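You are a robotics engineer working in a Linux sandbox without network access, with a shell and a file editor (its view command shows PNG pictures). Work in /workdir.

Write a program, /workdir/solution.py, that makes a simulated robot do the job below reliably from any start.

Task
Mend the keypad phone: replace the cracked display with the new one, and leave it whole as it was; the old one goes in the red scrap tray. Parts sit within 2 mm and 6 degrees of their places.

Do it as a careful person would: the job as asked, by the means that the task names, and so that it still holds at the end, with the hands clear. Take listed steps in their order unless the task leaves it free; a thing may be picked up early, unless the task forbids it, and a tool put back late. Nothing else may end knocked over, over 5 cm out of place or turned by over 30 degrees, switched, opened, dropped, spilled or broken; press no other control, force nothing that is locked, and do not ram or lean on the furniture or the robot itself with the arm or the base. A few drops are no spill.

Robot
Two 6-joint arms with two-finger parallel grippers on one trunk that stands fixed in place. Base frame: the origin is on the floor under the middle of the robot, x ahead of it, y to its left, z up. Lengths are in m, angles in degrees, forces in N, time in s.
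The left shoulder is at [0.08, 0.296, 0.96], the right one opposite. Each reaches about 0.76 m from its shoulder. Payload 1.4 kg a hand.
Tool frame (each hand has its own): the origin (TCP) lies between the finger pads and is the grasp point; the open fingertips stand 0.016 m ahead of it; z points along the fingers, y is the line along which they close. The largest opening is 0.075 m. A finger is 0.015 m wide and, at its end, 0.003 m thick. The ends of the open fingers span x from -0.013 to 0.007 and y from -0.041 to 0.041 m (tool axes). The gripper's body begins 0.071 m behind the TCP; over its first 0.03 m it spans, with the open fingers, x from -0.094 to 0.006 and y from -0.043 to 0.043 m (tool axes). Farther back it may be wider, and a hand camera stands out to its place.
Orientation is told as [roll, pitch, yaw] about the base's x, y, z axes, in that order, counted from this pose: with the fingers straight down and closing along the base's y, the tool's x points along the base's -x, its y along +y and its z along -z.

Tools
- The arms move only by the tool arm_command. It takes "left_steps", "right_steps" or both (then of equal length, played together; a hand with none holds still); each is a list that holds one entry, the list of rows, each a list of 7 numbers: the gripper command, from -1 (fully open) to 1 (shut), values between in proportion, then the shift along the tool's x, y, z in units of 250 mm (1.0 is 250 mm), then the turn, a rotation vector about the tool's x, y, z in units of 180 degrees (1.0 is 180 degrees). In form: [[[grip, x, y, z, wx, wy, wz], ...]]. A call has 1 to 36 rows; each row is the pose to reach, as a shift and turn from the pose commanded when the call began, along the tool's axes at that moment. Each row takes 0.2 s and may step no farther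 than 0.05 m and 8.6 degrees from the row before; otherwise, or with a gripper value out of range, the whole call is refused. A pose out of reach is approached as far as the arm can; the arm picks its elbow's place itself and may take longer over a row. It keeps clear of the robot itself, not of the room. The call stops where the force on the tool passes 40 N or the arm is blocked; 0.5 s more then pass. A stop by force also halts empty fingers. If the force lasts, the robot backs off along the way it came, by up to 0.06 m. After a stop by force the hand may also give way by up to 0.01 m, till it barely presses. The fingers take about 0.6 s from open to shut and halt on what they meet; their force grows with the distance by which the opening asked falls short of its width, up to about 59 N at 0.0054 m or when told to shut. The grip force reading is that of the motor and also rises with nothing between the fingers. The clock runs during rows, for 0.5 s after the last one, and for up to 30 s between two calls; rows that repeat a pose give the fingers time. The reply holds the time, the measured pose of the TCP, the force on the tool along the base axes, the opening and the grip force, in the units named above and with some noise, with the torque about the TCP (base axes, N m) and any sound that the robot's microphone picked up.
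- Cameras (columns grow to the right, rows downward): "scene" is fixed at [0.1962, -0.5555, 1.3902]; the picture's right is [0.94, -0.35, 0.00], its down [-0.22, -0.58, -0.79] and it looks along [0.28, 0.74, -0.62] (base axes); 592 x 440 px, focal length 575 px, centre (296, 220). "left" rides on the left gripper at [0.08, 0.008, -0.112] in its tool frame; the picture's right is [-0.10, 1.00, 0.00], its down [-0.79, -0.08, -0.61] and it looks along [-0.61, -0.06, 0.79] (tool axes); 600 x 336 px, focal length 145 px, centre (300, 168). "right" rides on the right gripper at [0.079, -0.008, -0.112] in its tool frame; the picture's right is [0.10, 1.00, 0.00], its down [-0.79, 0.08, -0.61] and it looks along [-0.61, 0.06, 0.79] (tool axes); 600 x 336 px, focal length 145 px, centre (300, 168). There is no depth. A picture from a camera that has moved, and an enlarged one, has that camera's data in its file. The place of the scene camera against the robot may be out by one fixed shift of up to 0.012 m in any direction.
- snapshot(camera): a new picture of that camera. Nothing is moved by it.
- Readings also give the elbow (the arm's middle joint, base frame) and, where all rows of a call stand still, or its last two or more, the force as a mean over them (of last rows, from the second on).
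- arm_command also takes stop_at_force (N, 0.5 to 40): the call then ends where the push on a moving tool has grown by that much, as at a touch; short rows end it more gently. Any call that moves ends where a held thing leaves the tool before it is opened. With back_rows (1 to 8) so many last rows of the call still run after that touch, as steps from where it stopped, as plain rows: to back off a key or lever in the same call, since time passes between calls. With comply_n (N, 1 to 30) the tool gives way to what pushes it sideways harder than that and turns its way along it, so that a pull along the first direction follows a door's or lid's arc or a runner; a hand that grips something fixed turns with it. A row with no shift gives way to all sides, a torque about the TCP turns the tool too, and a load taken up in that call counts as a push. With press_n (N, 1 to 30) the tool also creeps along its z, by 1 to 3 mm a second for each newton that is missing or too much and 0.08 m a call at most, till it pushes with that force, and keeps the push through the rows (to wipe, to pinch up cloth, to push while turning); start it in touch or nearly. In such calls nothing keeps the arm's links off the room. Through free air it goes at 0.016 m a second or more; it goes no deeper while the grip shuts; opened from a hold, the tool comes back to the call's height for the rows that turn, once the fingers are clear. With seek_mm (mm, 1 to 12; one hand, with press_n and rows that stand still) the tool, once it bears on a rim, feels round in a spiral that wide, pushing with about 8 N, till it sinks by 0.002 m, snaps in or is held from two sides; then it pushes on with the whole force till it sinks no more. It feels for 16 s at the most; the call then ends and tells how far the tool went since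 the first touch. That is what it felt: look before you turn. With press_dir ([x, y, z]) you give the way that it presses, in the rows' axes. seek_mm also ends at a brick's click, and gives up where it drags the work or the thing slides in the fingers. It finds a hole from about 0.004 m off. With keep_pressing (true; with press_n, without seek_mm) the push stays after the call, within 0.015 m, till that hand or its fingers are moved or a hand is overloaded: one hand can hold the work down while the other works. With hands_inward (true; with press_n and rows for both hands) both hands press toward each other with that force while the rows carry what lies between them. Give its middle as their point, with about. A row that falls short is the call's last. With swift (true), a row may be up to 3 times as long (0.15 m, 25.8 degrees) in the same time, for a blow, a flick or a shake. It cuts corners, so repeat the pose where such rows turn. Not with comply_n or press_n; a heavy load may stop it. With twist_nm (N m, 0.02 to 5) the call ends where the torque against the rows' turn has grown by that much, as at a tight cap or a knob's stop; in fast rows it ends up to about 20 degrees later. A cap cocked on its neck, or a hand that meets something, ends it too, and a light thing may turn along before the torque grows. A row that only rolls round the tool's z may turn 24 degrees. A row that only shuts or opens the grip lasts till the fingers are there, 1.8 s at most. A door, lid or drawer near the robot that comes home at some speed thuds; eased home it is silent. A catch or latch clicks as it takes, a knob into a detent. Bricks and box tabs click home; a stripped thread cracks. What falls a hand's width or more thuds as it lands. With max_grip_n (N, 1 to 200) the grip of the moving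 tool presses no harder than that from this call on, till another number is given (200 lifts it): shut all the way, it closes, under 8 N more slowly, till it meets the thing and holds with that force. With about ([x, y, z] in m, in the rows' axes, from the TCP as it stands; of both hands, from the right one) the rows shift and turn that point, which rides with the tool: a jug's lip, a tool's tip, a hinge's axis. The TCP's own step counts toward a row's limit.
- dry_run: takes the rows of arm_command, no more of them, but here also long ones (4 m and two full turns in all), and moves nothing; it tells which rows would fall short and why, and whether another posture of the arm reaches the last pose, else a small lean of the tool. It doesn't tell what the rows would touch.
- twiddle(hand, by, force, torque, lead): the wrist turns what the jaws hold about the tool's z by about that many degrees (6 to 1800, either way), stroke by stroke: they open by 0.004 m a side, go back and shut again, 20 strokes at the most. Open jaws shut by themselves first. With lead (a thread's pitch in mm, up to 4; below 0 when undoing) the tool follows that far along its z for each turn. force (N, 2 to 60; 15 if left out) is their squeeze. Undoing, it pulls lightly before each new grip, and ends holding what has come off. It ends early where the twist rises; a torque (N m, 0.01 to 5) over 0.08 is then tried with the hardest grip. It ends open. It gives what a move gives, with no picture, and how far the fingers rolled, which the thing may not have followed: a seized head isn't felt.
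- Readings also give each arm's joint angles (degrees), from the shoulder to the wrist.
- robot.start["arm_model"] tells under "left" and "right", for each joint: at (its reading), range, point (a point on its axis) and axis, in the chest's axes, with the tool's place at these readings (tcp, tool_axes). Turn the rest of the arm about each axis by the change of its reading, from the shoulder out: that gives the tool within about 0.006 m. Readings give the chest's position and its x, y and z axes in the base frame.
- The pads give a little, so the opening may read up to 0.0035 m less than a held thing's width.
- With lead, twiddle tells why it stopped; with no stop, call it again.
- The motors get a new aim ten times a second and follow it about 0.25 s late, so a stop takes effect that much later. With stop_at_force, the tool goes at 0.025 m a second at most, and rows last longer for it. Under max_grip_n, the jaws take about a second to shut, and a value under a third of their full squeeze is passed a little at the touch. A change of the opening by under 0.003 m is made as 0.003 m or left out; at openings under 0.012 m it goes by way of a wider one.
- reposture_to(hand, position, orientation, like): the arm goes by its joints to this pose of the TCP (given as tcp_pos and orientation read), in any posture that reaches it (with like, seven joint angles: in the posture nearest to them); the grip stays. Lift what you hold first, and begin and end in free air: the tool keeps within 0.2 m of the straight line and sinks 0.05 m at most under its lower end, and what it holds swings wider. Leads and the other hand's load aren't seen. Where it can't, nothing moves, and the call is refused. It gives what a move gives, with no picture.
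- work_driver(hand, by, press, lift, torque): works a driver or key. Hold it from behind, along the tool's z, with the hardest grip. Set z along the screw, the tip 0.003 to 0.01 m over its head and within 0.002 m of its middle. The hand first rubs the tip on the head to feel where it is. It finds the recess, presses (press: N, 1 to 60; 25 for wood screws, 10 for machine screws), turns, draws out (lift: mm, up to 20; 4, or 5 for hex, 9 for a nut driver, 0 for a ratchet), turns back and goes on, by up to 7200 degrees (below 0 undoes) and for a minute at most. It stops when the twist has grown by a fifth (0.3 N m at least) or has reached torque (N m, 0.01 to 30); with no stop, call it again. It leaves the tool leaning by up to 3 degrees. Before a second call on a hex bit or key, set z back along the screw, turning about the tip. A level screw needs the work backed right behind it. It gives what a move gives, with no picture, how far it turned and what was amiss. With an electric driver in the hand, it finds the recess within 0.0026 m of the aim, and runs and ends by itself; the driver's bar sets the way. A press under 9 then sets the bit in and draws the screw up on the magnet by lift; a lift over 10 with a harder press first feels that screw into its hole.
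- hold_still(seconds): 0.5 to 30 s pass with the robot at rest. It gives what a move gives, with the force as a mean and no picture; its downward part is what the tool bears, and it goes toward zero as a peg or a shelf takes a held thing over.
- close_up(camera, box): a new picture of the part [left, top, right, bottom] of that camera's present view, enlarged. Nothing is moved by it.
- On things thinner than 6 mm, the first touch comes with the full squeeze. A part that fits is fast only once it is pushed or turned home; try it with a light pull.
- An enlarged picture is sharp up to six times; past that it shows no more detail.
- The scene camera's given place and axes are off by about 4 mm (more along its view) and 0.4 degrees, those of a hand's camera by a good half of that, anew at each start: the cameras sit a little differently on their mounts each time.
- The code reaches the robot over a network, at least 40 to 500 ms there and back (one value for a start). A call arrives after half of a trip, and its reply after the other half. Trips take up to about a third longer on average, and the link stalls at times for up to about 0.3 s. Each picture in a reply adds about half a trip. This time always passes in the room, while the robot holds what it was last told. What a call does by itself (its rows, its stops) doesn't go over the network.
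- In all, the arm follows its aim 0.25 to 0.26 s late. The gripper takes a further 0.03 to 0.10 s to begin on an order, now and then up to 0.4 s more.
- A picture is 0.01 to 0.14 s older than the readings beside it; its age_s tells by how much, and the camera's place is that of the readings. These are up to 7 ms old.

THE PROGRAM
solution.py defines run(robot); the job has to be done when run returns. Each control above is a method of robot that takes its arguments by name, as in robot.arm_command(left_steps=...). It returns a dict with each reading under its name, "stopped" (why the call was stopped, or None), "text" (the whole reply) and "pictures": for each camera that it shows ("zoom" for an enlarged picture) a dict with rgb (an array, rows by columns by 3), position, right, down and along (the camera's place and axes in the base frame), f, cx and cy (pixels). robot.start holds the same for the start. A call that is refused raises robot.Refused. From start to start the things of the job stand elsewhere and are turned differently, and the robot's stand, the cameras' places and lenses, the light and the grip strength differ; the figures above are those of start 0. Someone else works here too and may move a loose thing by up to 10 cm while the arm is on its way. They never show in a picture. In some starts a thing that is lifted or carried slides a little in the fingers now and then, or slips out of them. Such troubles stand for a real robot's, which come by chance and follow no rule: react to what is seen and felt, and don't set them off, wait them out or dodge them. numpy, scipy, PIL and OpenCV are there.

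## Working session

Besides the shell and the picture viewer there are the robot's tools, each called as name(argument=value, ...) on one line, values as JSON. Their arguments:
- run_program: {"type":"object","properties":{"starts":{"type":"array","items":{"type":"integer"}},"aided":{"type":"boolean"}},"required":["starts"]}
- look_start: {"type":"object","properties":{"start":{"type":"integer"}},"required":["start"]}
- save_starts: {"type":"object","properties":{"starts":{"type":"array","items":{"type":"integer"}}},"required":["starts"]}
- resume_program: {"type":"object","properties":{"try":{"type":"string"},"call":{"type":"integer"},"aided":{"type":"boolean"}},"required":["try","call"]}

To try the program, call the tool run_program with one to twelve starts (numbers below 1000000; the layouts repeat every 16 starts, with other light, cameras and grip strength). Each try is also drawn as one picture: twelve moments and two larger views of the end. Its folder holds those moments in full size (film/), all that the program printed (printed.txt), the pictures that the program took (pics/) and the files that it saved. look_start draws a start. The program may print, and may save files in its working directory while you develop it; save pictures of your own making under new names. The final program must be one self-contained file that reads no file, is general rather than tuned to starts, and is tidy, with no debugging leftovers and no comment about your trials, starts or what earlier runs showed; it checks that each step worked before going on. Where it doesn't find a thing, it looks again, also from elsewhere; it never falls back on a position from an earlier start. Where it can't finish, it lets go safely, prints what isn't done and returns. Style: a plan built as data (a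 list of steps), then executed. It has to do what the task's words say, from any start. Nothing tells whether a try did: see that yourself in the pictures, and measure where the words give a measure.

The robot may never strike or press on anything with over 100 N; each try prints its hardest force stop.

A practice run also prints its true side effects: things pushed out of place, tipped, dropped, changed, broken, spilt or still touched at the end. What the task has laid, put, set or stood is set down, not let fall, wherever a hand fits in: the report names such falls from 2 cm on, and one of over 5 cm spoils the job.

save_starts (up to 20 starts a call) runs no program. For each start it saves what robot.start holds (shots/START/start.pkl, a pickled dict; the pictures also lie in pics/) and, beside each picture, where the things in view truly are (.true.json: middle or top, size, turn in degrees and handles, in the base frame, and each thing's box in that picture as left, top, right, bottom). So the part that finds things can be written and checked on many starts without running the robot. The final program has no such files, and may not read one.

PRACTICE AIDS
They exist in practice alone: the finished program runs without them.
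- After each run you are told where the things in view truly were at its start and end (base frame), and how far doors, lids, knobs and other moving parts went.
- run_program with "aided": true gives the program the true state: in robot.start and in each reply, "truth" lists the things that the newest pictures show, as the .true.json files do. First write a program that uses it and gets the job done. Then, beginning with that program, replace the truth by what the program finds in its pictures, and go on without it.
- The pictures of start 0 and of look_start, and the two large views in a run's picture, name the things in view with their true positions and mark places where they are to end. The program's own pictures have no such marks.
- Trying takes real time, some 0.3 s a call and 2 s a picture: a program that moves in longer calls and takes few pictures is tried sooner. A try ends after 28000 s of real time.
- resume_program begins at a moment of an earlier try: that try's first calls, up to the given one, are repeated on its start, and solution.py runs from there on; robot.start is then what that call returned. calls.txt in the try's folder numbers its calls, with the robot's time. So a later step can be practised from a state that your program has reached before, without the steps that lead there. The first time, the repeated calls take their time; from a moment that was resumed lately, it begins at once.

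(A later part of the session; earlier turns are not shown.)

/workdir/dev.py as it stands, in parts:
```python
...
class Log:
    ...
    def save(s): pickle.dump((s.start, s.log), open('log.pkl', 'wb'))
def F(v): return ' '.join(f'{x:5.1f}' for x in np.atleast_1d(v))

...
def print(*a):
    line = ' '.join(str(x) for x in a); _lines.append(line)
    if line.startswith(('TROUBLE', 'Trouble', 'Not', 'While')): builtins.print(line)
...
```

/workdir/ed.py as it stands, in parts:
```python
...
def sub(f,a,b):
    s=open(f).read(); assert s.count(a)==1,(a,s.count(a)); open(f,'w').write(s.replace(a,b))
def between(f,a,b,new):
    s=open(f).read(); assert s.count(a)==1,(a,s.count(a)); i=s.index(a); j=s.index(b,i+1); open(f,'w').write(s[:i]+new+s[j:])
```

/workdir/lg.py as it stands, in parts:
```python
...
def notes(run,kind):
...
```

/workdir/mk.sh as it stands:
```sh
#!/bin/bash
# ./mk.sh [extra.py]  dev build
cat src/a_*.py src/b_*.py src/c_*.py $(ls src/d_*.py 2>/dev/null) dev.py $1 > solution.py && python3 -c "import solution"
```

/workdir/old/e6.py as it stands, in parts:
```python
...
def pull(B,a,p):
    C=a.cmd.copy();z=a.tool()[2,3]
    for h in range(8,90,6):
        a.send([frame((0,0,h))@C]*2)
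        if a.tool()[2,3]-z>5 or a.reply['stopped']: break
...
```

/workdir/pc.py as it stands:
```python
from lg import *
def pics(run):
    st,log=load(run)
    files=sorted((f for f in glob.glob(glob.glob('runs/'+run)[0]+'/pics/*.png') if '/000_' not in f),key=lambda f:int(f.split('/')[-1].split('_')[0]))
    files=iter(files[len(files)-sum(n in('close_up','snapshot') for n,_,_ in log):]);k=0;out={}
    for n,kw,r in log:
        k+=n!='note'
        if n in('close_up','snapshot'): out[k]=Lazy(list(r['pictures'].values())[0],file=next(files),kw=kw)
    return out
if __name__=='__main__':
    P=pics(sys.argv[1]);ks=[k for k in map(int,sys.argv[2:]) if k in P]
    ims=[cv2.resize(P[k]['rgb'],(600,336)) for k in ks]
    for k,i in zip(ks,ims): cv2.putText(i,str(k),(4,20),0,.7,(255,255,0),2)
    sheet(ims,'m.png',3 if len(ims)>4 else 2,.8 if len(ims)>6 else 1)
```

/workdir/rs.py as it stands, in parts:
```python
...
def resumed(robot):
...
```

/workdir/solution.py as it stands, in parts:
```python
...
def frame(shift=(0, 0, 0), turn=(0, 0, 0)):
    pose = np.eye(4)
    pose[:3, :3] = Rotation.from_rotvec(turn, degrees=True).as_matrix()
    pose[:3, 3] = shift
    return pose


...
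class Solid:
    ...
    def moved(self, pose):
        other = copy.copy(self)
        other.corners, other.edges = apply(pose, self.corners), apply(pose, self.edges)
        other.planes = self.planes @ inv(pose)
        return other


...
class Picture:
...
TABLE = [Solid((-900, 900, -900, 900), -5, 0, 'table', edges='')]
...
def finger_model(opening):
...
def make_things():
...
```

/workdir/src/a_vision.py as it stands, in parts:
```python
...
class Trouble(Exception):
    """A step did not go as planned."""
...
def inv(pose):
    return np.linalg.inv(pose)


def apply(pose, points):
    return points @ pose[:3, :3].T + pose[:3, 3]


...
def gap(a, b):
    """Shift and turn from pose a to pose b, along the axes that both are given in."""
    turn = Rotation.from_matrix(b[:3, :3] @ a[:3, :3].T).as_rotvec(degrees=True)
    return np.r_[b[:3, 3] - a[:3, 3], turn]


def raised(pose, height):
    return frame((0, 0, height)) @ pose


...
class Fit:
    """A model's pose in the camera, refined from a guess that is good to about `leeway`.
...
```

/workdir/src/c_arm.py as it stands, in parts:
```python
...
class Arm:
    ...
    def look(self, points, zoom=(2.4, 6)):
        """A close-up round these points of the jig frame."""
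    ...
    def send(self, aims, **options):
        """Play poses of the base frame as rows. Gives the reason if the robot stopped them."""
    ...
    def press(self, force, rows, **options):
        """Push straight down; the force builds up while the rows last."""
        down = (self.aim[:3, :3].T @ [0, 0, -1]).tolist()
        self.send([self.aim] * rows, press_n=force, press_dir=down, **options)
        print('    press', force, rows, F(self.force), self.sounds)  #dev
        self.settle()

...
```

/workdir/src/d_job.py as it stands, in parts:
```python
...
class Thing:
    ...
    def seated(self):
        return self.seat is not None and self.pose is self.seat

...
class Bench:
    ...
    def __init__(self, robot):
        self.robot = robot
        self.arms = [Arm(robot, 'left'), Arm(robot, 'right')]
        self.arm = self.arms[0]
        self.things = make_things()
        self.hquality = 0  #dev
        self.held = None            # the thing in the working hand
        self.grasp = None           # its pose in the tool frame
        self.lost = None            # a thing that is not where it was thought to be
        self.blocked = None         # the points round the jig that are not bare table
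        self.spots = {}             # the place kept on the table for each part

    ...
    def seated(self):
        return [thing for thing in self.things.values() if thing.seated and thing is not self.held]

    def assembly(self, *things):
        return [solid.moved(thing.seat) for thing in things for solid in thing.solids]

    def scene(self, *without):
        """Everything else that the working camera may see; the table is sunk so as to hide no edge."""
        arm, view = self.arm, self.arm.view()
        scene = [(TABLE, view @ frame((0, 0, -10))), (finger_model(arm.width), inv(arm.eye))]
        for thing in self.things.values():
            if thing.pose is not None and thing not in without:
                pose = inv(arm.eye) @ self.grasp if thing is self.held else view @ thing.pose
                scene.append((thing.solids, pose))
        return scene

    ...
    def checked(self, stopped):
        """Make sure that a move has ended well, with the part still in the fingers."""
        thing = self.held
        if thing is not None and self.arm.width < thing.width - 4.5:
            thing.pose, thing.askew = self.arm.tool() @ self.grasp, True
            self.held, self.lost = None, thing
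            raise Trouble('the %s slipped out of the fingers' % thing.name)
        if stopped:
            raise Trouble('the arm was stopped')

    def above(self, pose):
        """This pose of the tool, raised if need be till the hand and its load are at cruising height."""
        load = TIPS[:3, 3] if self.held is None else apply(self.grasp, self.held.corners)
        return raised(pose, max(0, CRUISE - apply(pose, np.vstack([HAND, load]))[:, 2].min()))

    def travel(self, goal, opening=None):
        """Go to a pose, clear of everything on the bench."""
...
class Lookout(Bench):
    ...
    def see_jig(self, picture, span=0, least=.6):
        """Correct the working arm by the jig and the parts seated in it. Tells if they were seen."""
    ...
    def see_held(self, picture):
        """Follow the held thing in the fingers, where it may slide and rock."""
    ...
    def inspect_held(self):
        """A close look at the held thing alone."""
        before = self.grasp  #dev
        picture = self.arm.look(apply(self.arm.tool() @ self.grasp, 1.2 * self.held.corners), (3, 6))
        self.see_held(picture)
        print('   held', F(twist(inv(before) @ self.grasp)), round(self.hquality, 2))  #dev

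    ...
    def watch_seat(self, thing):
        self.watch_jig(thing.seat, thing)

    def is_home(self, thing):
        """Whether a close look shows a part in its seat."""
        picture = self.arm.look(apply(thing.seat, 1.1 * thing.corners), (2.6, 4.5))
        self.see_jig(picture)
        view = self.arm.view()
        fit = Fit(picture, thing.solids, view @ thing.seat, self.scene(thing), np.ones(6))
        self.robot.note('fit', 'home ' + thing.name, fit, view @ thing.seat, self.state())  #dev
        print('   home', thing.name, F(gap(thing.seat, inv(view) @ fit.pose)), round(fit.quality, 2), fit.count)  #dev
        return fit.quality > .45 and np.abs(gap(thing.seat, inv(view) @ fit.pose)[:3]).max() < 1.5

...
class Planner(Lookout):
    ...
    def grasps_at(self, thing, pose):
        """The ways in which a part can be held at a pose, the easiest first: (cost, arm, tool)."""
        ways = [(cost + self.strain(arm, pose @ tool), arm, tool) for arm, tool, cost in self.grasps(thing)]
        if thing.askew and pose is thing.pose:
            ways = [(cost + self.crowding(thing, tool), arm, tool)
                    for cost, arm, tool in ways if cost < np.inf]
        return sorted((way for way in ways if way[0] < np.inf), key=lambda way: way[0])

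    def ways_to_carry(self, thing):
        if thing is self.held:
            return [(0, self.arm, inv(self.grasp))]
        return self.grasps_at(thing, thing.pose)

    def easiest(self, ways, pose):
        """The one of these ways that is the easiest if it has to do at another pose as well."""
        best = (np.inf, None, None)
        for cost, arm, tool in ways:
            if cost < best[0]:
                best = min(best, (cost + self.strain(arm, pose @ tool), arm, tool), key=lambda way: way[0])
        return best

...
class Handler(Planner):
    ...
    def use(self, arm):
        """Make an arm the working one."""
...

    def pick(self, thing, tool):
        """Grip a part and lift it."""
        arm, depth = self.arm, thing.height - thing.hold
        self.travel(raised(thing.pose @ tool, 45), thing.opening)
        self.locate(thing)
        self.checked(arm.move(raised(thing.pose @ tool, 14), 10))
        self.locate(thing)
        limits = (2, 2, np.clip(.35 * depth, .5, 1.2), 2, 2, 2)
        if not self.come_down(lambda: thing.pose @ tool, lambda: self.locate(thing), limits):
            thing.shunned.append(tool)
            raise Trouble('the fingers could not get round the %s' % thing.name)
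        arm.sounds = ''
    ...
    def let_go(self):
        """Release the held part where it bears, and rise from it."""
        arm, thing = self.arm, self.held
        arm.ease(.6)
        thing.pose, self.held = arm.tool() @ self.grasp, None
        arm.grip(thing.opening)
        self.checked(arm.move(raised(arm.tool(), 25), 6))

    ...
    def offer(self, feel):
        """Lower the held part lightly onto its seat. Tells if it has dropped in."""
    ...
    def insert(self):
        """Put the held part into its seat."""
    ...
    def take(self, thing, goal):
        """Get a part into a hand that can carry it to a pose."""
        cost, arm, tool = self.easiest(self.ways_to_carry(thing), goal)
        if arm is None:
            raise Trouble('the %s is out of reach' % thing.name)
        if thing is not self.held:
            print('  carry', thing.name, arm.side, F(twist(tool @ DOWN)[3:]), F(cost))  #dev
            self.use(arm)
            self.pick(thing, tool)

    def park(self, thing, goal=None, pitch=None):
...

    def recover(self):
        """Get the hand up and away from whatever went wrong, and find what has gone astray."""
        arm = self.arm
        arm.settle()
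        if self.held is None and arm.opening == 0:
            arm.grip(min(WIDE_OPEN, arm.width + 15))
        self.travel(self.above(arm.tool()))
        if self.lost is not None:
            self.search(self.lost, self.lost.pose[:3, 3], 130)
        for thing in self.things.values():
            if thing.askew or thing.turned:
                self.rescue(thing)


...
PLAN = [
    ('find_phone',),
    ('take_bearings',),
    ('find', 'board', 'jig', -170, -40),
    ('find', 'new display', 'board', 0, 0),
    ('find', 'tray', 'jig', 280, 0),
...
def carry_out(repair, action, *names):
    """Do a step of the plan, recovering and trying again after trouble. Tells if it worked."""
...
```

```bash
cd /workdir && grep -H "pull.*snap" runs/*/dev.txt | cut -c1-120; echo; grep -H "BODY" runs/*/dev.txt | cut -c1-100; echo; grep -c "pull.*pop" runs/*/dev.txt | awk -F: '{s+=$2} END {print s}'; cat rs.py; cat x10.py
```

```text
runs/063_start169/dev.txt:   pull -15.9 46 popsnappop
runs/063_start171/dev.txt:   pull -12.5 41 popsnappop

runs/039_start102/dev.txt:   BODY? 0.7
runs/063_start169/dev.txt:   BODY? 0.37

316
# python3 rs.py RUN CALL x.py : state after call CALL -> solution.py with resumed(robot)
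import sys,importlib.util,pickle,base64,zlib,subprocess,glob,numpy as np
from rp import *
run,call,x=sys.argv[1],int(sys.argv[2]),sys.argv[3]
sp=importlib.util.spec_from_file_location('old',glob.glob('runs/'+run)[0]+'/solution.py');M=importlib.util.module_from_spec(sp);sp.loader.exec_module(M)
b=replay(run,M,call);print('replayed',b.robot.n)
st=dict(b.robot.start);st['pictures']={k:dict(v,rgb=np.zeros_like(v['rgb'])) for k,v in st['pictures'].items()}
S=dict(start=st,arms=[{k:v for k,v in vars(a).items() if k not in('robot','chain','lens')} for a in b.arms],arm=b.arms.index(b.arm),
 things={n:(t.pose,t.seated) for n,t in b.things.items()},extra={n:{k:v for k,v in vars(t).items() if k in('askew','hold','refusals','turned')} for n,t in b.things.items()},held=b.held and b.held.name,grasp=b.grasp,spots=b.spots,blocked=b.blocked)
open('_x.py','w').write('import base64,zlib\nSTATE=%r\n'%base64.b64encode(zlib.compress(pickle.dumps(S))).decode()+'''
def resumed(robot):
    S=pickle.loads(zlib.decompress(base64.b64decode(STATE)));robot=Log(robot);robot.start=robot.last=S['start'];b=Repair(robot)
    for a,d in zip(b.arms,S['arms']): vars(a).update(d)
    b.arm=b.arms[S['arm']]
    for n,d in S['extra'].items():
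        if d.get('turned'): b.things[n].pose=np.eye(4);b.things[n].turn()
        vars(b.things[n]).update({k:d[k] for k in('askew','hold','refusals') if k in d})
    for n,(p,s) in S['things'].items(): b.things[n].pose=b.things[n].seat if s else p
    b.held=S['held'] and b.things[S['held']];b.grasp=S['grasp'];b.spots=S['spots'];b.blocked=S['blocked']
    return robot,b
'''+open(x).read())
subprocess.run(['./mk.sh','_x.py'])
def run(robot):
    robot, b = resumed(robot)
    try:
        for name, x, y, yaw, q in [('top guard', -300, -60, -60, 1), ('bottom guard', 150, -60, -45, -1), ('bottom guard', 130, -110, 10, -1), ('top guard', -270, -120, 80, -1)]:
            thing = b.things[name]
            print('TOPPLE', name, x, y, yaw, q, robot.n)
            place = flat(x, y, 0, yaw) @ thing.tipped(38 * q)
            try: b.take(thing, place)
            except Trouble as t:
                print('TROUBLE harness', t); continue
            b.travel(raised(place, 3) @ inv(b.grasp)); b.let_go(); b.lost = thing; thing.askew = False
            for attempt in range(3):
                try:
                    b.recover(); break
                except (Trouble, robot.Refused) as t: print('TROUBLE', robot.n, t)
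            else: break
    except Trouble as t: print('TROUBLE', robot.n, t)
    finally: robot.save()
```

```bash
cd /workdir && python3 pc.py 063_start169 35 47 48 50
```

```text
(no output)
```

View /workdir/m.png

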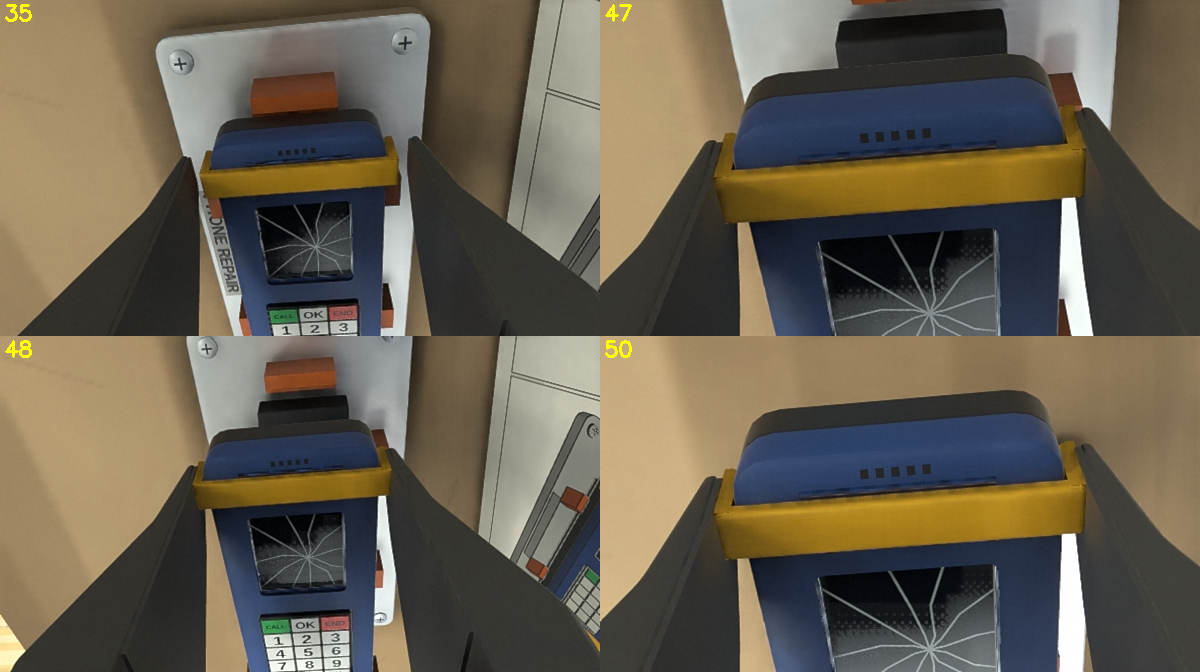

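```bash
cd /workdir && cat > x13.py <<'E'
def run(robot):
    robot, b = resumed(robot)
    import builtins; P = builtins.print
    try:
        arm = b.arm; aim = arm.aim; z = arm.tool()[2, 3]; arm.sounds = ''
        arm.send([raised(aim, l) for l in range(5, 50, 5)])
        P('pull', F(arm.tool()[2, 3] - z), F(arm.force), arm.sounds)
        b.inspect_held(); b.watch_seat(b.things['body']); P('q', b.quality)
        thing = b.held
        for k in range(3):
            b.insert(); P('in', arm.sounds, robot.n)
            cost, a, tool = b.easiest(b.ways_to_carry(thing), thing.seat)
            b.pick(thing, tool); P('out', arm.sounds, b.quality, robot.n)
            if b.quality < .6: break
    except Trouble as t: P('TROUBLE', robot.n, t)
    finally: robot.save()
E
python3 - <<'E'
from ed import *
between(D, "        forces = []  #dev\n        for lift in range(6, 85, 5):", "        self.travel(self.above(thing.pose @ tool))\n        self.inspect_held()\n        if seated:", """        for lift in (0, 40):
            self.checked(arm.send([raised(aim, lift + step) for step in range(5, 41, 5)]))
            if arm.tool()[2, 3] > height + 8:
                break
        print('   pull', F(arm.tool()[2, 3] - height), lift, arm.sounds)  #dev
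""")
E
cat ed.py; grep -n -A16 "self.held, self.grasp = thing" src/d_job.py; python3 rs.py 063_start169 36 x13.py
```

```text
B='src/b_models.py';D='src/d_job.py';C='src/c_arm.py';A='src/a_vision.py'
def sub(f,a,b):
    s=open(f).read(); assert s.count(a)==1,(a,s.count(a)); open(f,'w').write(s.replace(a,b))
def between(f,a,b,new):
    s=open(f).read(); assert s.count(a)==1,(a,s.count(a)); i=s.index(a); j=s.index(b,i+1); open(f,'w').write(s[:i]+new+s[j:])
666:        self.held, self.grasp = thing, inv(tool) @ frame(-(inv(thing.pose)[:3, :3] @ miss[:3]) * [1, 0, 1])
667-        seated, aim, height = thing.seated, arm.aim, arm.tool()[2, 3]
668-        for lift in (0, 40):
669-            self.checked(arm.send([raised(aim, lift + step) for step in range(5, 41, 5)]))
670-            if arm.tool()[2, 3] > height + 8:
671-                break
672-        print('   pull', F(arm.tool()[2, 3] - height), lift, arm.sounds)  #dev
673-        self.travel(self.above(thing.pose @ tool))
674-        self.inspect_held()
675-        if seated:
676-            self.watch_seat(self.things['body'])
677-            if self.quality < .7: print('   BODY?', round(self.quality, 2))  #dev
678-
679-    def let_go(self):
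680-        """Release the held part where it bears, and rise from it."""
681-        arm, thing = self.arm, self.held
682-        arm.ease(.6)
replayed 36
```

resume_program(try="063_start169", call=36)

```text
start 169: the program ran to its end; ended at 248 s after 105 calls; force stops 0; side effects: kp guard0 is still touched; picture: runs/064_start169/film.png
truly, at the start (base frame, m): new display middle [0.38, 0.249, 0.755], turned -54.0 degrees; keypad middle [0.4, 0.01, 0.775], turned -90.0 degrees; keypad phone body middle [0.4, 0.035, 0.766], turned -90.0 degrees; blue front cover middle [0.4, 0.035, 0.774], turned -90.0 degrees; yellow guard middle [0.4, 0.088, 0.773], turned -90.0 degrees; yellow guard middle [0.4, -0.018, 0.773], turned -90.0 degrees; cracked display middle [0.4, 0.059, 0.771], turned -90.0 degrees; red scrap tray inside top [0.42, -0.265, 0.744], turned -90.0 degrees; display rest board middle [0.38, 0.249, 0.746], turned -58.0 degrees; phone repair leaflet middle [0.578, 0.035, 0.873], turned -86.0 degrees; red scrap tray middle [0.42, -0.265, 0.751], turned -90.0 degrees
truly, at the end (base frame, m): new display middle [0.38, 0.249, 0.755], turned -54.0 degrees; keypad middle [0.4, 0.01, 0.775], turned -90.0 degrees; keypad phone body middle [0.4, 0.035, 0.766], turned -90.0 degrees; steel retainer middle [0.4, 0.054, 0.772], turned -90.0 degrees; blue front cover middle [0.4, 0.035, 0.774], turned -90.0 degrees; yellow guard middle [0.398, 0.09, 0.811], turned -90.0 degrees; yellow guard middle [0.4, -0.018, 0.773], turned -90.0 degrees; cracked display middle [0.4, 0.059, 0.771], turned -90.0 degrees; red scrap tray inside top [0.42, -0.265, 0.744], turned -90.0 degrees; phone repair leaflet middle [0.578, 0.035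, 0.873], turned -86.0 degrees; display rest board middle [0.38, 0.249, 0.746], turned -58.0 degrees; red scrap tray middle [0.42, -0.265, 0.751], turned -90.0 degrees; aluminium plunger middle [0.296, -0.591, 0.781], turned -90.0 degrees; aluminium plunger middle [0.352, -0.591, 0.781], turned -90.0 degrees; green cartridge middle [0.408, -0.591, 0.789], turned -90.0 degrees; aluminium plunger middle [0.296, -0.643, 0.781], turned -90.0 degrees
pull  30.8  -1.3   0.6  -1.2 pop
q 0.9680851063829787
in snap 19
out pop 0.9682203389830508 32
in snap 55
out pop 0.9682875264270613 72
in snap 92
out pop 0.9744680851063829 105
```

```bash
cd /workdir && python3 - <<'E'
from ed import *
sub(D, """        self.lost = None            # a thing that is not where it was thought to be
""", """        self.aboard = []            # the parts that have come out of the jig with it
        self.lost = None            # a thing that is not where it was thought to be
""")
sub(D, """        return [thing for thing in self.things.values() if thing.seated and thing is not self.held]
""", """        return [thing for thing in self.things.values()
                if thing.seated and thing is not self.held and thing not in self.aboard]
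""")
sub(D, """                pose = inv(arm.eye) @ self.grasp if thing is self.held else view @ thing.pose
                scene.append((thing.solids, pose))
""", """                pose = view @ thing.pose
                if thing is self.held or thing in self.aboard:
                    pose = inv(arm.eye) @ self.grasp @ inv(self.held.seat) @ thing.seat
                scene.append((thing.solids, pose))
""")
sub(D, "            self.held, self.lost = None, thing\n", "            self.held, self.aboard, self.lost = None, [], thing\n")
sub(D, "        thing.pose, self.held = arm.tool() @ self.grasp, None\n", "        thing.pose, self.held, self.aboard = arm.tool() @ self.grasp, None, []\n")
sub(D, """    def is_home(self, thing):
""", '''    def check_parted(self):
        """Make sure that the rest of the phone has stayed in the jig, and does not hang on the held part."""
        arm, body = self.arm, self.things['body']
        picture = arm.look(apply(body.seat, 1.1 * body.corners), (2.6, 3.2))
        parts = [thing for thing in self.seated() if thing.name != 'jig']
        hanging = inv(arm.eye) @ self.grasp @ inv(self.held.seat)
        fit = Fit(picture, self.assembly(*parts), hanging, self.scene(*parts), np.ones(6))
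        print('   hanging', round(fit.quality, 2), fit.count)  #dev
        if fit.quality > .65 and fit.count > 60:
            self.aboard = parts
            raise Trouble('the phone came out of the jig with the %s' % self.held.name)
        self.see_jig(picture)
        self.see_held(picture)

    def is_home(self, thing):
''')
sub(D, """            self.watch_seat(self.things['body'])
            if self.quality < .7: print('   BODY?', round(self.quality, 2))  #dev
""", """            self.check_parted()
""")
sub(D, """        self.travel(self.above(arm.tool()))
        if self.lost is not None:
""", """        self.travel(self.above(arm.tool()))
        if self.aboard:
            self.insert()
        if self.lost is not None:
""")
E
cat rp.py; sed -n 1,40p fits.py
```

```text
"""replay(run, module, upto) -> Bench; feeds logged replies to the code, stops at call `upto` or at divergence"""
import pickle,glob,importlib,sys,os,numpy as np
from PIL import Image
class End(BaseException): pass
class Rep:
    class Refused(Exception): pass
    def __init__(s,run,upto,strict=True):
        s.dir=glob.glob('/workdir/runs/'+run)[0];st,log=pickle.load(open(s.dir+'/log.pkl','rb'));s.start=st
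        s.calls=[x for x in log if x[0]!='note'];s.i=0;s.upto=upto;s.strict=strict
        files=sorted((f for f in glob.glob(s.dir+'/pics/*.png') if '/000_' not in f),key=lambda f:int(f.split('/')[-1].split('_')[0]))
        s.files=iter(files[len(files)-sum(n in('close_up','snapshot') for n,_,_ in s.calls):])
    def __getattr__(s,n):
        def f(**kw):
            if s.i>=min(s.upto,len(s.calls)): raise End()
            m,k,r=s.calls[s.i];s.i+=1
            if m!=n or (s.strict and n=='close_up' and np.abs(np.array(k['box'])-kw['box']).max()>2): print('diverged',s.i,m,n);raise End()
            if n in('close_up','snapshot'):
                r=dict(r);r['pictures']={a:dict(b,rgb=np.array(Image.open(next(s.files)).convert('RGB'))) for a,b in r['pictures'].items()}
            return r
        return f
def replay(run,M,upto=1e9,strict=True):
    box=[];init=M.Bench.__init__
    def grab(b,r): init(b,r);box.append(b)
    M.Bench.__init__=grab;M.Log.save=lambda s:None;M.Log.note=lambda s,*a:None
    try: M.run(Rep(run,upto,strict))
    except End: pass
    M.Bench.__init__=init
    return box[0]
# python3 fits.py RUN pattern [from to] : overlay of logged fits
from solution import *
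from lg import *
import re
def overlay(pic,fit,tag):
    P=Picture(pic);im=pic['rgb'].copy()
    if 'points' in fit:
        for p,g in zip(P.project(apply(fit['pose'],fit['points'])),fit['good']):
            cv2.circle(im,(int(round(p[0]*16)),int(round(p[1]*16))),14,(0,255,0) if g else (255,0,255),-1,cv2.LINE_AA,4)
    cv2.putText(im,tag+f" q{fit['quality']:.2f} n{fit['count']}",(4,16),0,.55,(0,0,0),3);cv2.putText(im,tag+f" q{fit['quality']:.2f} n{fit['count']}",(4,16),0,.55,(255,255,255),1)
    return im
if __name__=='__main__':
    a,b=(int(sys.argv[3]),int(sys.argv[4])) if len(sys.argv)>4 else (0,1e9)
    N=[n for n in notes(sys.argv[1],'fit') if re.search(sys.argv[2],n[2]) and a<=n[0]<=b]
    if len(N)>12: N=[N[int(i)] for i in np.linspace(0,len(N)-1,12)]
    sheet([overlay(n[1],n[3],f'{n[0]} {n[2]}') for n in N],'m.png',3 if len(N)>4 else 2,1 if len(N)>4 else 1.5)
```

```bash
cd /workdir && ./mk.sh && cat > t28.py <<'E'
from solution import *
from builtins import print
from lg import *
import glob
T = make_things()
for run in sorted(glob.glob('runs/063_*')) + sorted(glob.glob('runs/052_*')):
    run = run[5:]; done = set(); out = []
    for n in notes(run, 'fit'):
        if n[2] != 'jig' or len(n) < 6: continue
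        st = n[5]; h = st['held']
        if h is None or h in done or h == 'new display': continue
        done.add(h)
        parts = [T[k] for k in st['seated'] if k not in ('jig', h)]
        hanging = inv(st['eye']) @ st['grasp'] @ inv(T[h].seat)
        solids = [s.moved(t.seat) for t in parts for s in t.solids]
        others = [(TABLE, st['view'] @ frame((0, 0, -10))), (finger_model(st['width']), inv(st['eye'])), (T['jig'].solids, st['view']), (T[h].solids, inv(st['eye']) @ st['grasp'])]
        fit = Fit(Picture(n[1]), solids, hanging, others, np.ones(6))
        out.append('%s %.2f/%d' % (h[:3], fit.quality, fit.count))
    print(run, *out)
E
python3 t28.py
```

```text
063_start162 top 0.03/9 bot 0.23/94 cov 0.06/6 key 0.25/84 ret 0.06/10 cra 0.18/37
063_start163 top 0.23/68 bot 0.07/28 cov 0.17/14 key 0.24/98 ret 0.13/28 cra 0.19/85
063_start164 top 0.24/205 bot 0.03/8 cov 0.24/82 key 0.08/18 ret 0.19/75 cra 0.13/54
063_start165 top 0.07/21 bot 0.08/31 cov 0.18/66 key 0.12/23 ret 0.06/10 cra 0.08/34
063_start166 top 0.12/36 bot 0.08/30 cov 0.13/43 key 0.07/15 ret 0.20/80 cra 0.24/47
063_start167 top 0.16/49 bot 0.19/80 cov 0.09/9 key 0.17/66 ret 0.16/31 cra 0.15/70
063_start168 top 0.08/24 bot 0.07/35 cov 0.13/8 key 0.08/32 ret 0.07/13 cra 0.23/47
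063_start169 top 0.94/314
063_start171 top 0.14/42 bot 0.06/16 cov 0.05/5 key 0.08/30 ret 0.14/29 cra 0.21/45
063_start172 top 0.20/165 bot 0.10/55 cov 0.29/88 key 0.10/19 ret 0.28/113 cra 0.07/10
063_start173 top 0.03/7 bot 0.18/73 cov 0.18/59 key 0.15/32 ret 0.15/60 cra 0.12/56
063_start174 top 0.15/44 bot 0.24/105 cov 0.12/11 key 0.09/34 ret 0.16/40 cra 0.29/63
052_start118 top 0.25/69 bot 0.09/32 cov 0.24/72 key 0.12/29 ret 0.21/74 cra 0.18/43
052_start123 top 0.33/110 bot 0.34/128 cov 0.11/11 key 0.27/99 ret 0.14/29 cra 0.18/41
052_start128 top 0.30/98 bot 0.06/32 cov 0.23/72 key 0.14/37 ret 0.29/105 cra 0.19/45
052_start129 top 0.02/6 bot 0.24/107 cov 0.11/13 key 0.31/90 ret 0.16/34 cra 0.10/22
052_start130 top 0.30/106 bot 0.14/57 cov 0.10/12 key 0.24/86 ret 0.13/32 cra 0.24/59
052_start131 top 0.09/28 bot 0.08/36 cov 0.20/21 key 0.24/86 ret 0.10/27 cra 0.23/101
052_start133 top 0.08/27 bot 0.33/138 cov 0.14/43 key 0.17/41 ret 0.18/41 cra 0.10/40
052_start134 top 0.16/57 bot 0.07/35 cov 0.22/75 key 0.05/13 ret 0.32/118 cra 0.18/44
052_start135 top 0.20/71 bot 0.32/132 cov 0.16/14 key 0.31/112 ret 0.12/29 cra 0.20/84
052_start136 top 0.19/64 bot 0.10/40 cov 0.28/28 key 0.22/78 ret 0.10/24 cra 0.21/54
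052_start139 top 0.32/108 bot 0.08/26 cov 0.19/23 key 0.38/132 ret 0.16/38 cra 0.19/45
052_start141 top 0.15/119 bot 0.09/41 cov 0.17/57 key 0.06/14 ret 0.23/79 cra 0.23/94
```

```bash
cd /workdir && sed -i 's/if fit.quality > .65 and fit.count > 60:/if fit.quality > .6 and fit.count > 60:/' src/d_job.py && cat > x14.py <<'E'
def run(robot):
    robot, b = resumed(robot)
    try:
        try: b.check_parted()
        except Trouble as t: print('TROUBLE', robot.n, t)
        b.recover()
        for step in PLAN[6:9]:
            if not carry_out(b, *step): break
    except Trouble as t: print('TROUBLE', robot.n, t)
    finally: robot.save()
E
python3 rs.py 063_start169 47 x14.py
```

```text
replayed 47
```

resume_program(try="063_start169", call=47)

```text
start 169: the program ran to its end; ended at 145 s after 38 calls; force stops 0; side effects: kp guard0 is still touched; picture: runs/065_start169/film.png
truly, at the start (base frame, m): new display middle [0.38, 0.249, 0.755], turned -54.0 degrees; keypad middle [0.4, 0.01, 0.775], turned -90.0 degrees; keypad phone body middle [0.4, 0.035, 0.766], turned -90.0 degrees; blue front cover middle [0.4, 0.035, 0.774], turned -90.0 degrees; yellow guard middle [0.4, 0.088, 0.773], turned -90.0 degrees; yellow guard middle [0.4, -0.018, 0.773], turned -90.0 degrees; cracked display middle [0.4, 0.059, 0.771], turned -90.0 degrees; red scrap tray inside top [0.42, -0.265, 0.744], turned -90.0 degrees; display rest board middle [0.38, 0.249, 0.746], turned -58.0 degrees; phone repair leaflet middle [0.578, 0.035, 0.873], turned -86.0 degrees; red scrap tray middle [0.42, -0.265, 0.751], turned -90.0 degrees
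truly, at the end (base frame, m): new display middle [0.38, 0.249, 0.755], turned -54.0 degrees; keypad middle [0.4, 0.01, 0.777], turned -90.0 degrees; keypad phone body middle [0.4, 0.035, 0.768], turned -91.0 degrees; steel retainer middle [0.4, 0.055, 0.773], turned -91.0 degrees; blue front cover middle [0.4, 0.035, 0.775], turned -91.0 degrees; yellow guard middle [0.4, 0.088, 0.774], turned -91.0 degrees; yellow guard middle [0.399, -0.018, 0.775], turned -91.0 degrees; cracked display middle [0.4, 0.06, 0.772], turned -90.0 degrees; red scrap tray inside top [0.42, -0.265, 0.744], turned -90.0 degrees; display rest board middle [0.38, 0.249, 0.746], turned -58.0 degrees; phone repair leaflet middle [0.578, 0.035, 0.873], turned -86.0 degrees; red scrap tray middle [0.42, -0.265, 0.751], turned -90.0 degrees; aluminium plunger middle [0.296, -0.591, 0.781], turned -90.0 degrees; aluminium plunger middle [0.352, -0.591, 0.781], turned -90.0 degrees; green cartridge middle [0.408, -0.591, 0.789], turned -90.0 degrees; aluminium plunger middle [0.296, -0.643, 0.781], turned -90.0 degrees
TROUBLE 1 the phone came out of the jig with the top guard
TROUBLE 38 the top guard would not go into its seat
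```

```bash
cd /workdir && cat runs/065_start169/dev.txt | cut -c1-110
```

```text
   hanging 0.94 313
TROUBLE 1 the phone came out of the jig with the top guard
     try  -1.3  -2.5  -3.5  -0.6   0.4   0.2
     try  -0.3  -0.5  -0.6  -0.6   0.3   0.0
     at   -0.5  -0.7  -0.4  -0.6   0.4  -0.0 1.0
   offered   0.2   0.4   1.3  -0.2   0.0   0.0 0.99 1.0   7.2
    press 22 22  -5.3   1.8  22.6 
   pressed  -0.3   0.5   1.4  -0.3  -0.3   0.2 slip   0.0   0.0   0.2  -0.0  -0.6   0.0
     try  -0.4  -0.1  -1.1  -0.1  -0.1   0.1
     at   -0.6  -0.4  -1.3  -0.2  -0.3   0.1 1.0
   offered   0.0   0.4   0.8   0.0  -0.5   0.0 0.99 1.0   8.1
    press 30 22  -5.0   1.0  28.6 
   pressed  -0.6   0.7   1.4   0.6   0.9   0.0 slip   0.1   0.0   0.4  -0.1  -0.7   0.2
     try  -1.6  -1.0  -2.3  -0.4   0.3   0.1
     try  -0.2  -0.8  -1.2  -0.4   0.2  -0.0
     at   -0.4  -1.0  -1.1  -0.5  -0.2   0.0 1.0
     try  -0.0  -0.9  -0.2  -0.3   0.1  -0.0
     at    0.0  -0.7  -0.5  -0.3  -0.1  -0.0 1.0
   offered  -0.4   0.7   0.8  -0.0   0.1  -0.0 0.98 0.95   6.3
    press 30 22  -6.1   2.4  28.8 
   pressed  -1.2   0.8   1.4   0.7   1.6  -0.2 slip  -0.0   0.0   0.4  -0.0  -0.6   0.1
TROUBLE 38 the top guard would not go into its seat
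```

```bash
cd /workdir && python3 - <<'E'
from ed import *
sub(D, '''    def pick(self, thing, tool):
        """Grip a part and lift it."""
        arm, depth = self.arm, thing.height - thing.hold
''', '''    def seize(self, thing, arm, tool):
        """Close an arm's fingers on a part."""
        self.use(arm)
        depth = thing.height - thing.hold
''')
sub(D, """        seated, aim, height = thing.seated, arm.aim, arm.tool()[2, 3]
        for lift in (0, 40):
            self.checked(arm.send([raised(aim, lift + step) for step in range(5, 41, 5)]))
            if arm.tool()[2, 3] > height + 8:
                break
        print('   pull', F(arm.tool()[2, 3] - height), lift, arm.sounds)  #dev
        self.travel(self.above(thing.pose @ tool))
""", '''
    def pull_up(self):
        """Lift the held part in one stroke, since a push fit that lingers in its seat snaps in again."""
        arm, seated = self.arm, self.held.seated
        start = arm.tool()
        for _ in range(2):
            self.checked(arm.send([raised(arm.aim, lift) for lift in range(5, 41, 5)]))
            if gap(start, arm.tool())[2] > 8:
                break
        print('   pull', F(gap(start, arm.tool())[2]), _, arm.sounds)  #dev
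        self.travel(self.above(start))
''')
sub(D, """            self.use(arm)
            self.pick(thing, tool)
""", """            self.seize(thing, arm, tool)
            self.pull_up()
""")
sub(D, """        if self.aboard:
            self.insert()
""", """        if self.aboard:
            self.put_phone_back()
""")
sub(D, '''    def recover(self):
''', '''    def put_phone_back(self):
        """Lay the phone that hangs on the held part back into the jig, and press it home by its middle."""
        part, cover = self.held, self.things['cover']
        middle = cover if cover in self.aboard else part
        if not self.offer(feel=False):
            raise Trouble('the phone would not go back into the jig')
        self.let_go()
        part.pose = part.seat
        self.seize(middle, *self.grasps_at(middle, middle.seat)[0][1:])
        self.arm.press(30, 22)
        self.let_go()
        middle.pose = middle.seat

    def recover(self):
''')
E
python3 rs.py 063_start169 47 x14.py
```

```text
replayed 47
```

resume_program(try="063_start169", call=47)

```text
start 169: the program ran to its end; ended at 294 s after 116 calls; force stops 0; side effects: none; picture: runs/066_start169/film.png
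truly, at the start (base frame, m): new display middle [0.38, 0.249, 0.755], turned -54.0 degrees; keypad middle [0.4, 0.01, 0.775], turned -90.0 degrees; keypad phone body middle [0.4, 0.035, 0.766], turned -90.0 degrees; blue front cover middle [0.4, 0.035, 0.774], turned -90.0 degrees; yellow guard middle [0.4, 0.088, 0.773], turned -90.0 degrees; yellow guard middle [0.4, -0.018, 0.773], turned -90.0 degrees; cracked display middle [0.4, 0.059, 0.771], turned -90.0 degrees; red scrap tray inside top [0.42, -0.265, 0.744], turned -90.0 degrees; display rest board middle [0.38, 0.249, 0.746], turned -58.0 degrees; phone repair leaflet middle [0.578, 0.035, 0.873], turned -86.0 degrees; red scrap tray middle [0.42, -0.265, 0.751], turned -90.0 degrees
truly, at the end (base frame, m): keypad middle [0.4, 0.01, 0.775], turned -90.0 degrees; keypad phone body middle [0.4, 0.035, 0.766], turned -90.0 degrees; steel retainer middle [0.4, 0.054, 0.772], turned -90.0 degrees; blue front cover middle [0.3, 0.033, 0.744], turned -90.0 degrees; yellow guard middle [0.399, 0.154, 0.747], turned -90.0 degrees; yellow guard middle [0.401, -0.085, 0.747], turned -90.0 degrees; cracked display middle [0.4, 0.059, 0.771], turned -90.0 degrees; red scrap tray inside top [0.42, -0.265, 0.744], turned -90.0 degrees; display rest board middle [0.38, 0.249, 0.746], turned -58.0 degrees; red scrap tray middle [0.42, -0.265, 0.751], turned -90.0 degrees; phone repair leaflet middle [0.578, 0.035, 0.873], turned -86.0 degrees; aluminium plunger middle [0.296, -0.591, 0.781], turned -90.0 degrees; aluminium plunger middle [0.352, -0.591, 0.781], turned -90.0 degrees; green cartridge middle [0.408, -0.591, 0.789], turned -90.0 degrees; aluminium plunger middle [0.296, -0.643, 0.781], turned -90.0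 degrees; blue cartridge middle [0.464, -0.591, 0.789], turned -90.0 degrees
TROUBLE 1 the phone came out of the jig with the top guard
```

```bash
cd /workdir && cat runs/066_start169/dev.txt | cut -c1-110
```

```text
   hanging 0.93 312
TROUBLE 1 the phone came out of the jig with the top guard
     try  -0.7  -2.2  -2.5  -0.8   0.1  -0.2
     try  -0.9  -2.6  -1.7  -0.8   0.5  -0.1
     try  -0.4  -0.6  -2.6  -0.5   0.3  -0.1
     at   -0.3  -0.4  -2.9  -0.5   0.3  -0.1 1.0
     try  -1.0  -0.6  -1.2  -0.5   0.4   0.1
     at   -1.2  -0.5  -1.0  -0.5   0.4   0.1 1.0
     try  -0.3   0.4  -1.5  -0.4   0.3   0.0
     at   -0.3   0.1  -1.4  -0.4   0.3  -0.0 1.0
   offered   0.1   0.5   1.3  -0.2   0.1  -0.1 0.99 1.0   6.6
     try   0.2  -0.4  -0.5  -0.1   0.0   0.0
     at    0.1  -0.5  -1.1  -0.2   0.0   0.1 0.83
   grip  51.1  -0.3  -1.0  -1.5  -0.2   0.1   0.1
    press 30 22  -5.2   4.1  29.0 snap
take_off top guard 35 141.1 4
  carry top guard left   0.0   0.0   0.0   0.0
     try  -0.7  -1.6  -0.5  -0.1   0.2  -0.2
     at   -0.3  -1.4  -0.7  -0.1   0.1  -0.2 0.96
   grip  57.5   0.1  -0.5  -0.9   0.1   0.1  -0.4
   pull  29.8 0 pop
   held  -0.1   0.2   0.1  -0.2   0.6   0.2 0.97
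   hanging 0.22 63
   held  -0.1   0.0   0.1  -0.0   0.1   0.1 0.93
   down 0  -0.6  -0.3  -0.0  -0.1   0.1   0.1  -0.9  -0.1   9.0
take_off bottom guard 57 179.3 8
  carry bottom guard right   0.0   0.0 180.0   3.0
  eye  78.7  -7.1 -111.5 -30.6 -27.7  81.0 0.78
     try   1.3  -0.4   0.5  -0.1  -0.1   0.2
     at    1.4  -0.2   0.2  -0.0  -0.1   0.2 0.96
   grip  57.5   1.3   0.2   0.2   0.1  -0.1   0.2
   pull  24.4 0 pop
   held   0.1   0.1  -0.0  -0.1  -0.6  -0.1 0.98
   hanging 0.12 46
   held   0.1   0.1  -0.0   0.0  -0.7   0.0 0.95
   down 0   0.7   1.1  -1.5  -0.1  -0.1  -0.1  -0.7   0.7   6.0
take_off cover 85 233.8 13
  carry cover left   0.0   0.0   0.0   3.0
     try   0.0  -0.2  -1.0  -0.1   0.1   0.1
     at    0.1  -0.1  -1.2  -0.1   0.1   0.1 0.94
     try  -1.3  -0.8  -0.2  -0.2   0.1   0.2
     at   -1.1  -0.3  -0.4  -0.1   0.1   0.2 0.93
   grip  51.1  -0.9   0.1  -0.4  -0.1   0.0   0.1
   pull  24.9 0 pop
   held  -0.4  -0.1   0.5   0.0   0.8   0.0 0.85
   hanging 0.1 11
   held  -0.5   0.1   0.4  -0.0   0.4  -0.0 0.98
   down 0   1.6   0.3  -0.9   0.1  -0.1  -0.1  -0.7  -0.3   7.7
```

```bash
cd /workdir; sed -n '/^scrap/,/^put_on new/p' runs/063_start165/dev.txt | sed 's/  */ /g' | cut -c1-90; echo ======; sed -n '/^scrap/,/^put_on new/p' runs/063_start163/dev.txt | sed 's/  */ /g' | cut -c1-90 | head -24; echo =====; sed -n '/^take_off cover/,/^take_off keypad/p' runs/063_start168/dev.txt | sed 's/  */ /g' | cut -c1-90
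```

```text
scrap cracked display 198 289.8 31
 carry cracked display right 7.9 -0.0 179.8 15.7
 try 1.5 -0.4 -2.6 -0.3 -0.3 -0.1
 try -0.7 -0.5 0.7 -0.1 0.1 0.0
 at -1.4 0.1 1.4 0.0 0.2 0.1 0.82
 try 0.5 -0.5 -1.6 -0.1 -0.1 -0.0
 try 0.6 0.6 -0.5 -0.1 -0.1 0.0
 at 0.6 0.5 -0.7 -0.1 -0.1 0.1 0.82
 try -1.2 1.3 3.4 0.3 0.2 -0.0
 try -0.3 -0.9 0.6 -0.1 -0.0 0.0
 at -0.2 -0.7 0.7 -0.1 -0.0 -0.0 0.84
 try -0.2 0.4 -1.9 -0.1 -0.1 -0.0
 grip 35.4 -0.2 0.3 -1.9 -0.1 -0.1 -0.0
Trouble in scrap cracked display: the fingers missed the cracked display
scrap cracked display 232 348.2 35
 carry cracked display right 7.9 -0.0 179.8 12.8
 try -0.2 -0.5 1.1 0.1 0.0 0.1
 try 0.7 0.3 -1.2 0.0 -0.0 -0.2
 try -0.2 0.1 0.4 0.0 0.1 -0.1
 at 0.5 0.2 -0.1 -0.0 0.0 -0.2 0.82
 grip 32.0 -0.3 0.9 1.4 -0.1 -0.0 -0.2
Trouble in scrap cracked display: the fingers missed the cracked display
scrap cracked display 249 374.4 37
 carry cracked display right 7.9 -0.0 179.8 12.8
 try 0.4 -1.2 -3.3 -0.4 -0.2 0.1
 try -0.9 1.5 0.8 0.1 -0.1 0.0
 try 0.3 0.2 1.4 -0.0 -0.1 0.0
 try -1.6 -0.0 2.6 0.2 0.2 0.1
 try 1.2 -1.0 -3.6 -0.3 -0.2 -0.0
 try -1.2 1.3 3.0 0.2 0.2 0.0
 try 0.3 -0.6 -1.2 -0.1 -0.1 0.0
 grip 35.4 0.4 -0.7 -3.4 -0.1 -0.0 0.1
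Trouble in scrap cracked display: the fingers missed the cracked display
scrap cracked display 277 418.5 40
 carry cracked display right 7.9 -0.0 179.8 12.8
 try -0.8 0.0 -1.2 -0.1 -0.1 0.1
 try 0.9 -0.1 0.6 -0.1 -0.0 -0.1
 at 1.1 0.4 0.3 -0.0 -0.0 -0.2 0.83
 grip 32.0 1.4 0.1 0.3 -0.2 -0.0 -0.2
 pull 0.0 6 
 held 0.2 0.0 0.1 -0.1 -0.1 -0.0 0.97
 held -0.0 0.1 0.1 -0.0 0.3 0.0 0.96
 down 0 -0.0 0.9 -1.3 0.1 0.1 0.2 -1.2 0.0 5.2
put_on new display 305 459.5 44
======
scrap cracked display 166 228.7 30
 carry cracked display right 15.7 -0.0 179.3 17.0
 try 1.7 -0.6 -1.7 -0.2 -0.4 -0.0
 try 0.7 -1.2 -1.5 -0.2 -0.3 0.1
 try 1.0 -0.8 0.2 -0.2 -0.4 -0.0
 at 1.0 -0.9 0.2 -0.2 -0.4 0.0 0.93
 grip 32.0 -0.2 0.2 1.3 0.0 -0.2 0.0
Trouble in scrap cracked display: the fingers missed the cracked display
scrap cracked display 186 264.7 33
 carry cracked display right 15.7 -0.0 179.3 14.0
 try 1.3 -0.8 -1.0 -0.3 -0.1 0.0
 try -0.4 -0.2 0.9 -0.0 -0.0 0.1
 try 0.8 -0.2 -1.6 -0.1 -0.2 -0.1
 try 0.5 0.3 1.1 -0.1 -0.2 -0.0
 try -0.7 -0.0 0.3 0.0 -0.0 0.0
 at -0.0 0.0 -0.6 -0.0 -0.1 0.0 0.92
 try 0.4 -0.3 -1.5 -0.1 -0.1 -0.0
 try 0.1 0.0 0.6 -0.1 -0.3 -0.0
 at -0.3 -0.3 0.4 -0.2 -0.2 0.0 0.93
 grip 32.2 0.4 -0.4 -1.0 -0.1 -0.4 0.0
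 pull -1.6 16 
 held 0.0 0.0 0.1 0.1 -0.1 0.1 0.72
 held 0.1 0.0 0.2 0.1 -0.1 0.0 0.77
 down 0 0.2 -0.8 -1.7 -0.1 -0.2 0.2 -3.8 0.5 7.9
=====
take_off cover 91 130.9 29
 carry cover left 0.0 0.0 0.0 0.0
 try -0.3 -1.0 -1.4 -0.3 0.2 -0.2
 at -0.3 -0.6 -1.8 -0.3 0.2 -0.2 0.93
 try -0.3 -0.0 -1.8 -0.0 0.2 -0.1
 try 4.5 5.8 4.7 1.0 -0.6 -0.1
 try -0.7 -2.0 -0.5 -0.2 0.0 -0.0
 at -0.6 -2.4 -0.5 -0.2 0.0 -0.1 0.94
 try 1.2 2.5 -0.0 0.5 -0.3 0.0
 at 1.8 2.1 0.2 0.5 -0.4 0.0 0.93
 try -1.1 -2.2 -0.9 0.0 -0.1 0.1
 at -1.2 -2.3 -1.3 0.0 -0.0 0.1 0.93
 try 2.7 4.8 1.8 0.8 -0.5 0.0
Trouble in take off cover: the fingers could not get round the cover
take_off cover 120 169.2 32
 carry cover left 0.0 -10.0 0.0 10.0
 try -1.3 -0.8 -3.0 -0.0 0.3 0.2
 try -0.6 -0.1 -0.2 0.0 0.1 0.1
 at -0.9 0.0 -0.4 -0.0 0.2 0.1 0.96
 grip 51.1 -0.9 0.1 -0.4 -0.0 0.2 0.1
 pull -7.2 26 pop
 held 0.1 0.0 -0.1 0.0 -0.2 -0.0 0.95
 held 0.1 -0.0 -0.1 -0.0 0.0 0.0 0.95
 down 0 0.2 0.6 -1.0 0.1 -0.1 0.1 -2.5 0.8 7.9
take_off keypad 150 207.5 35
```

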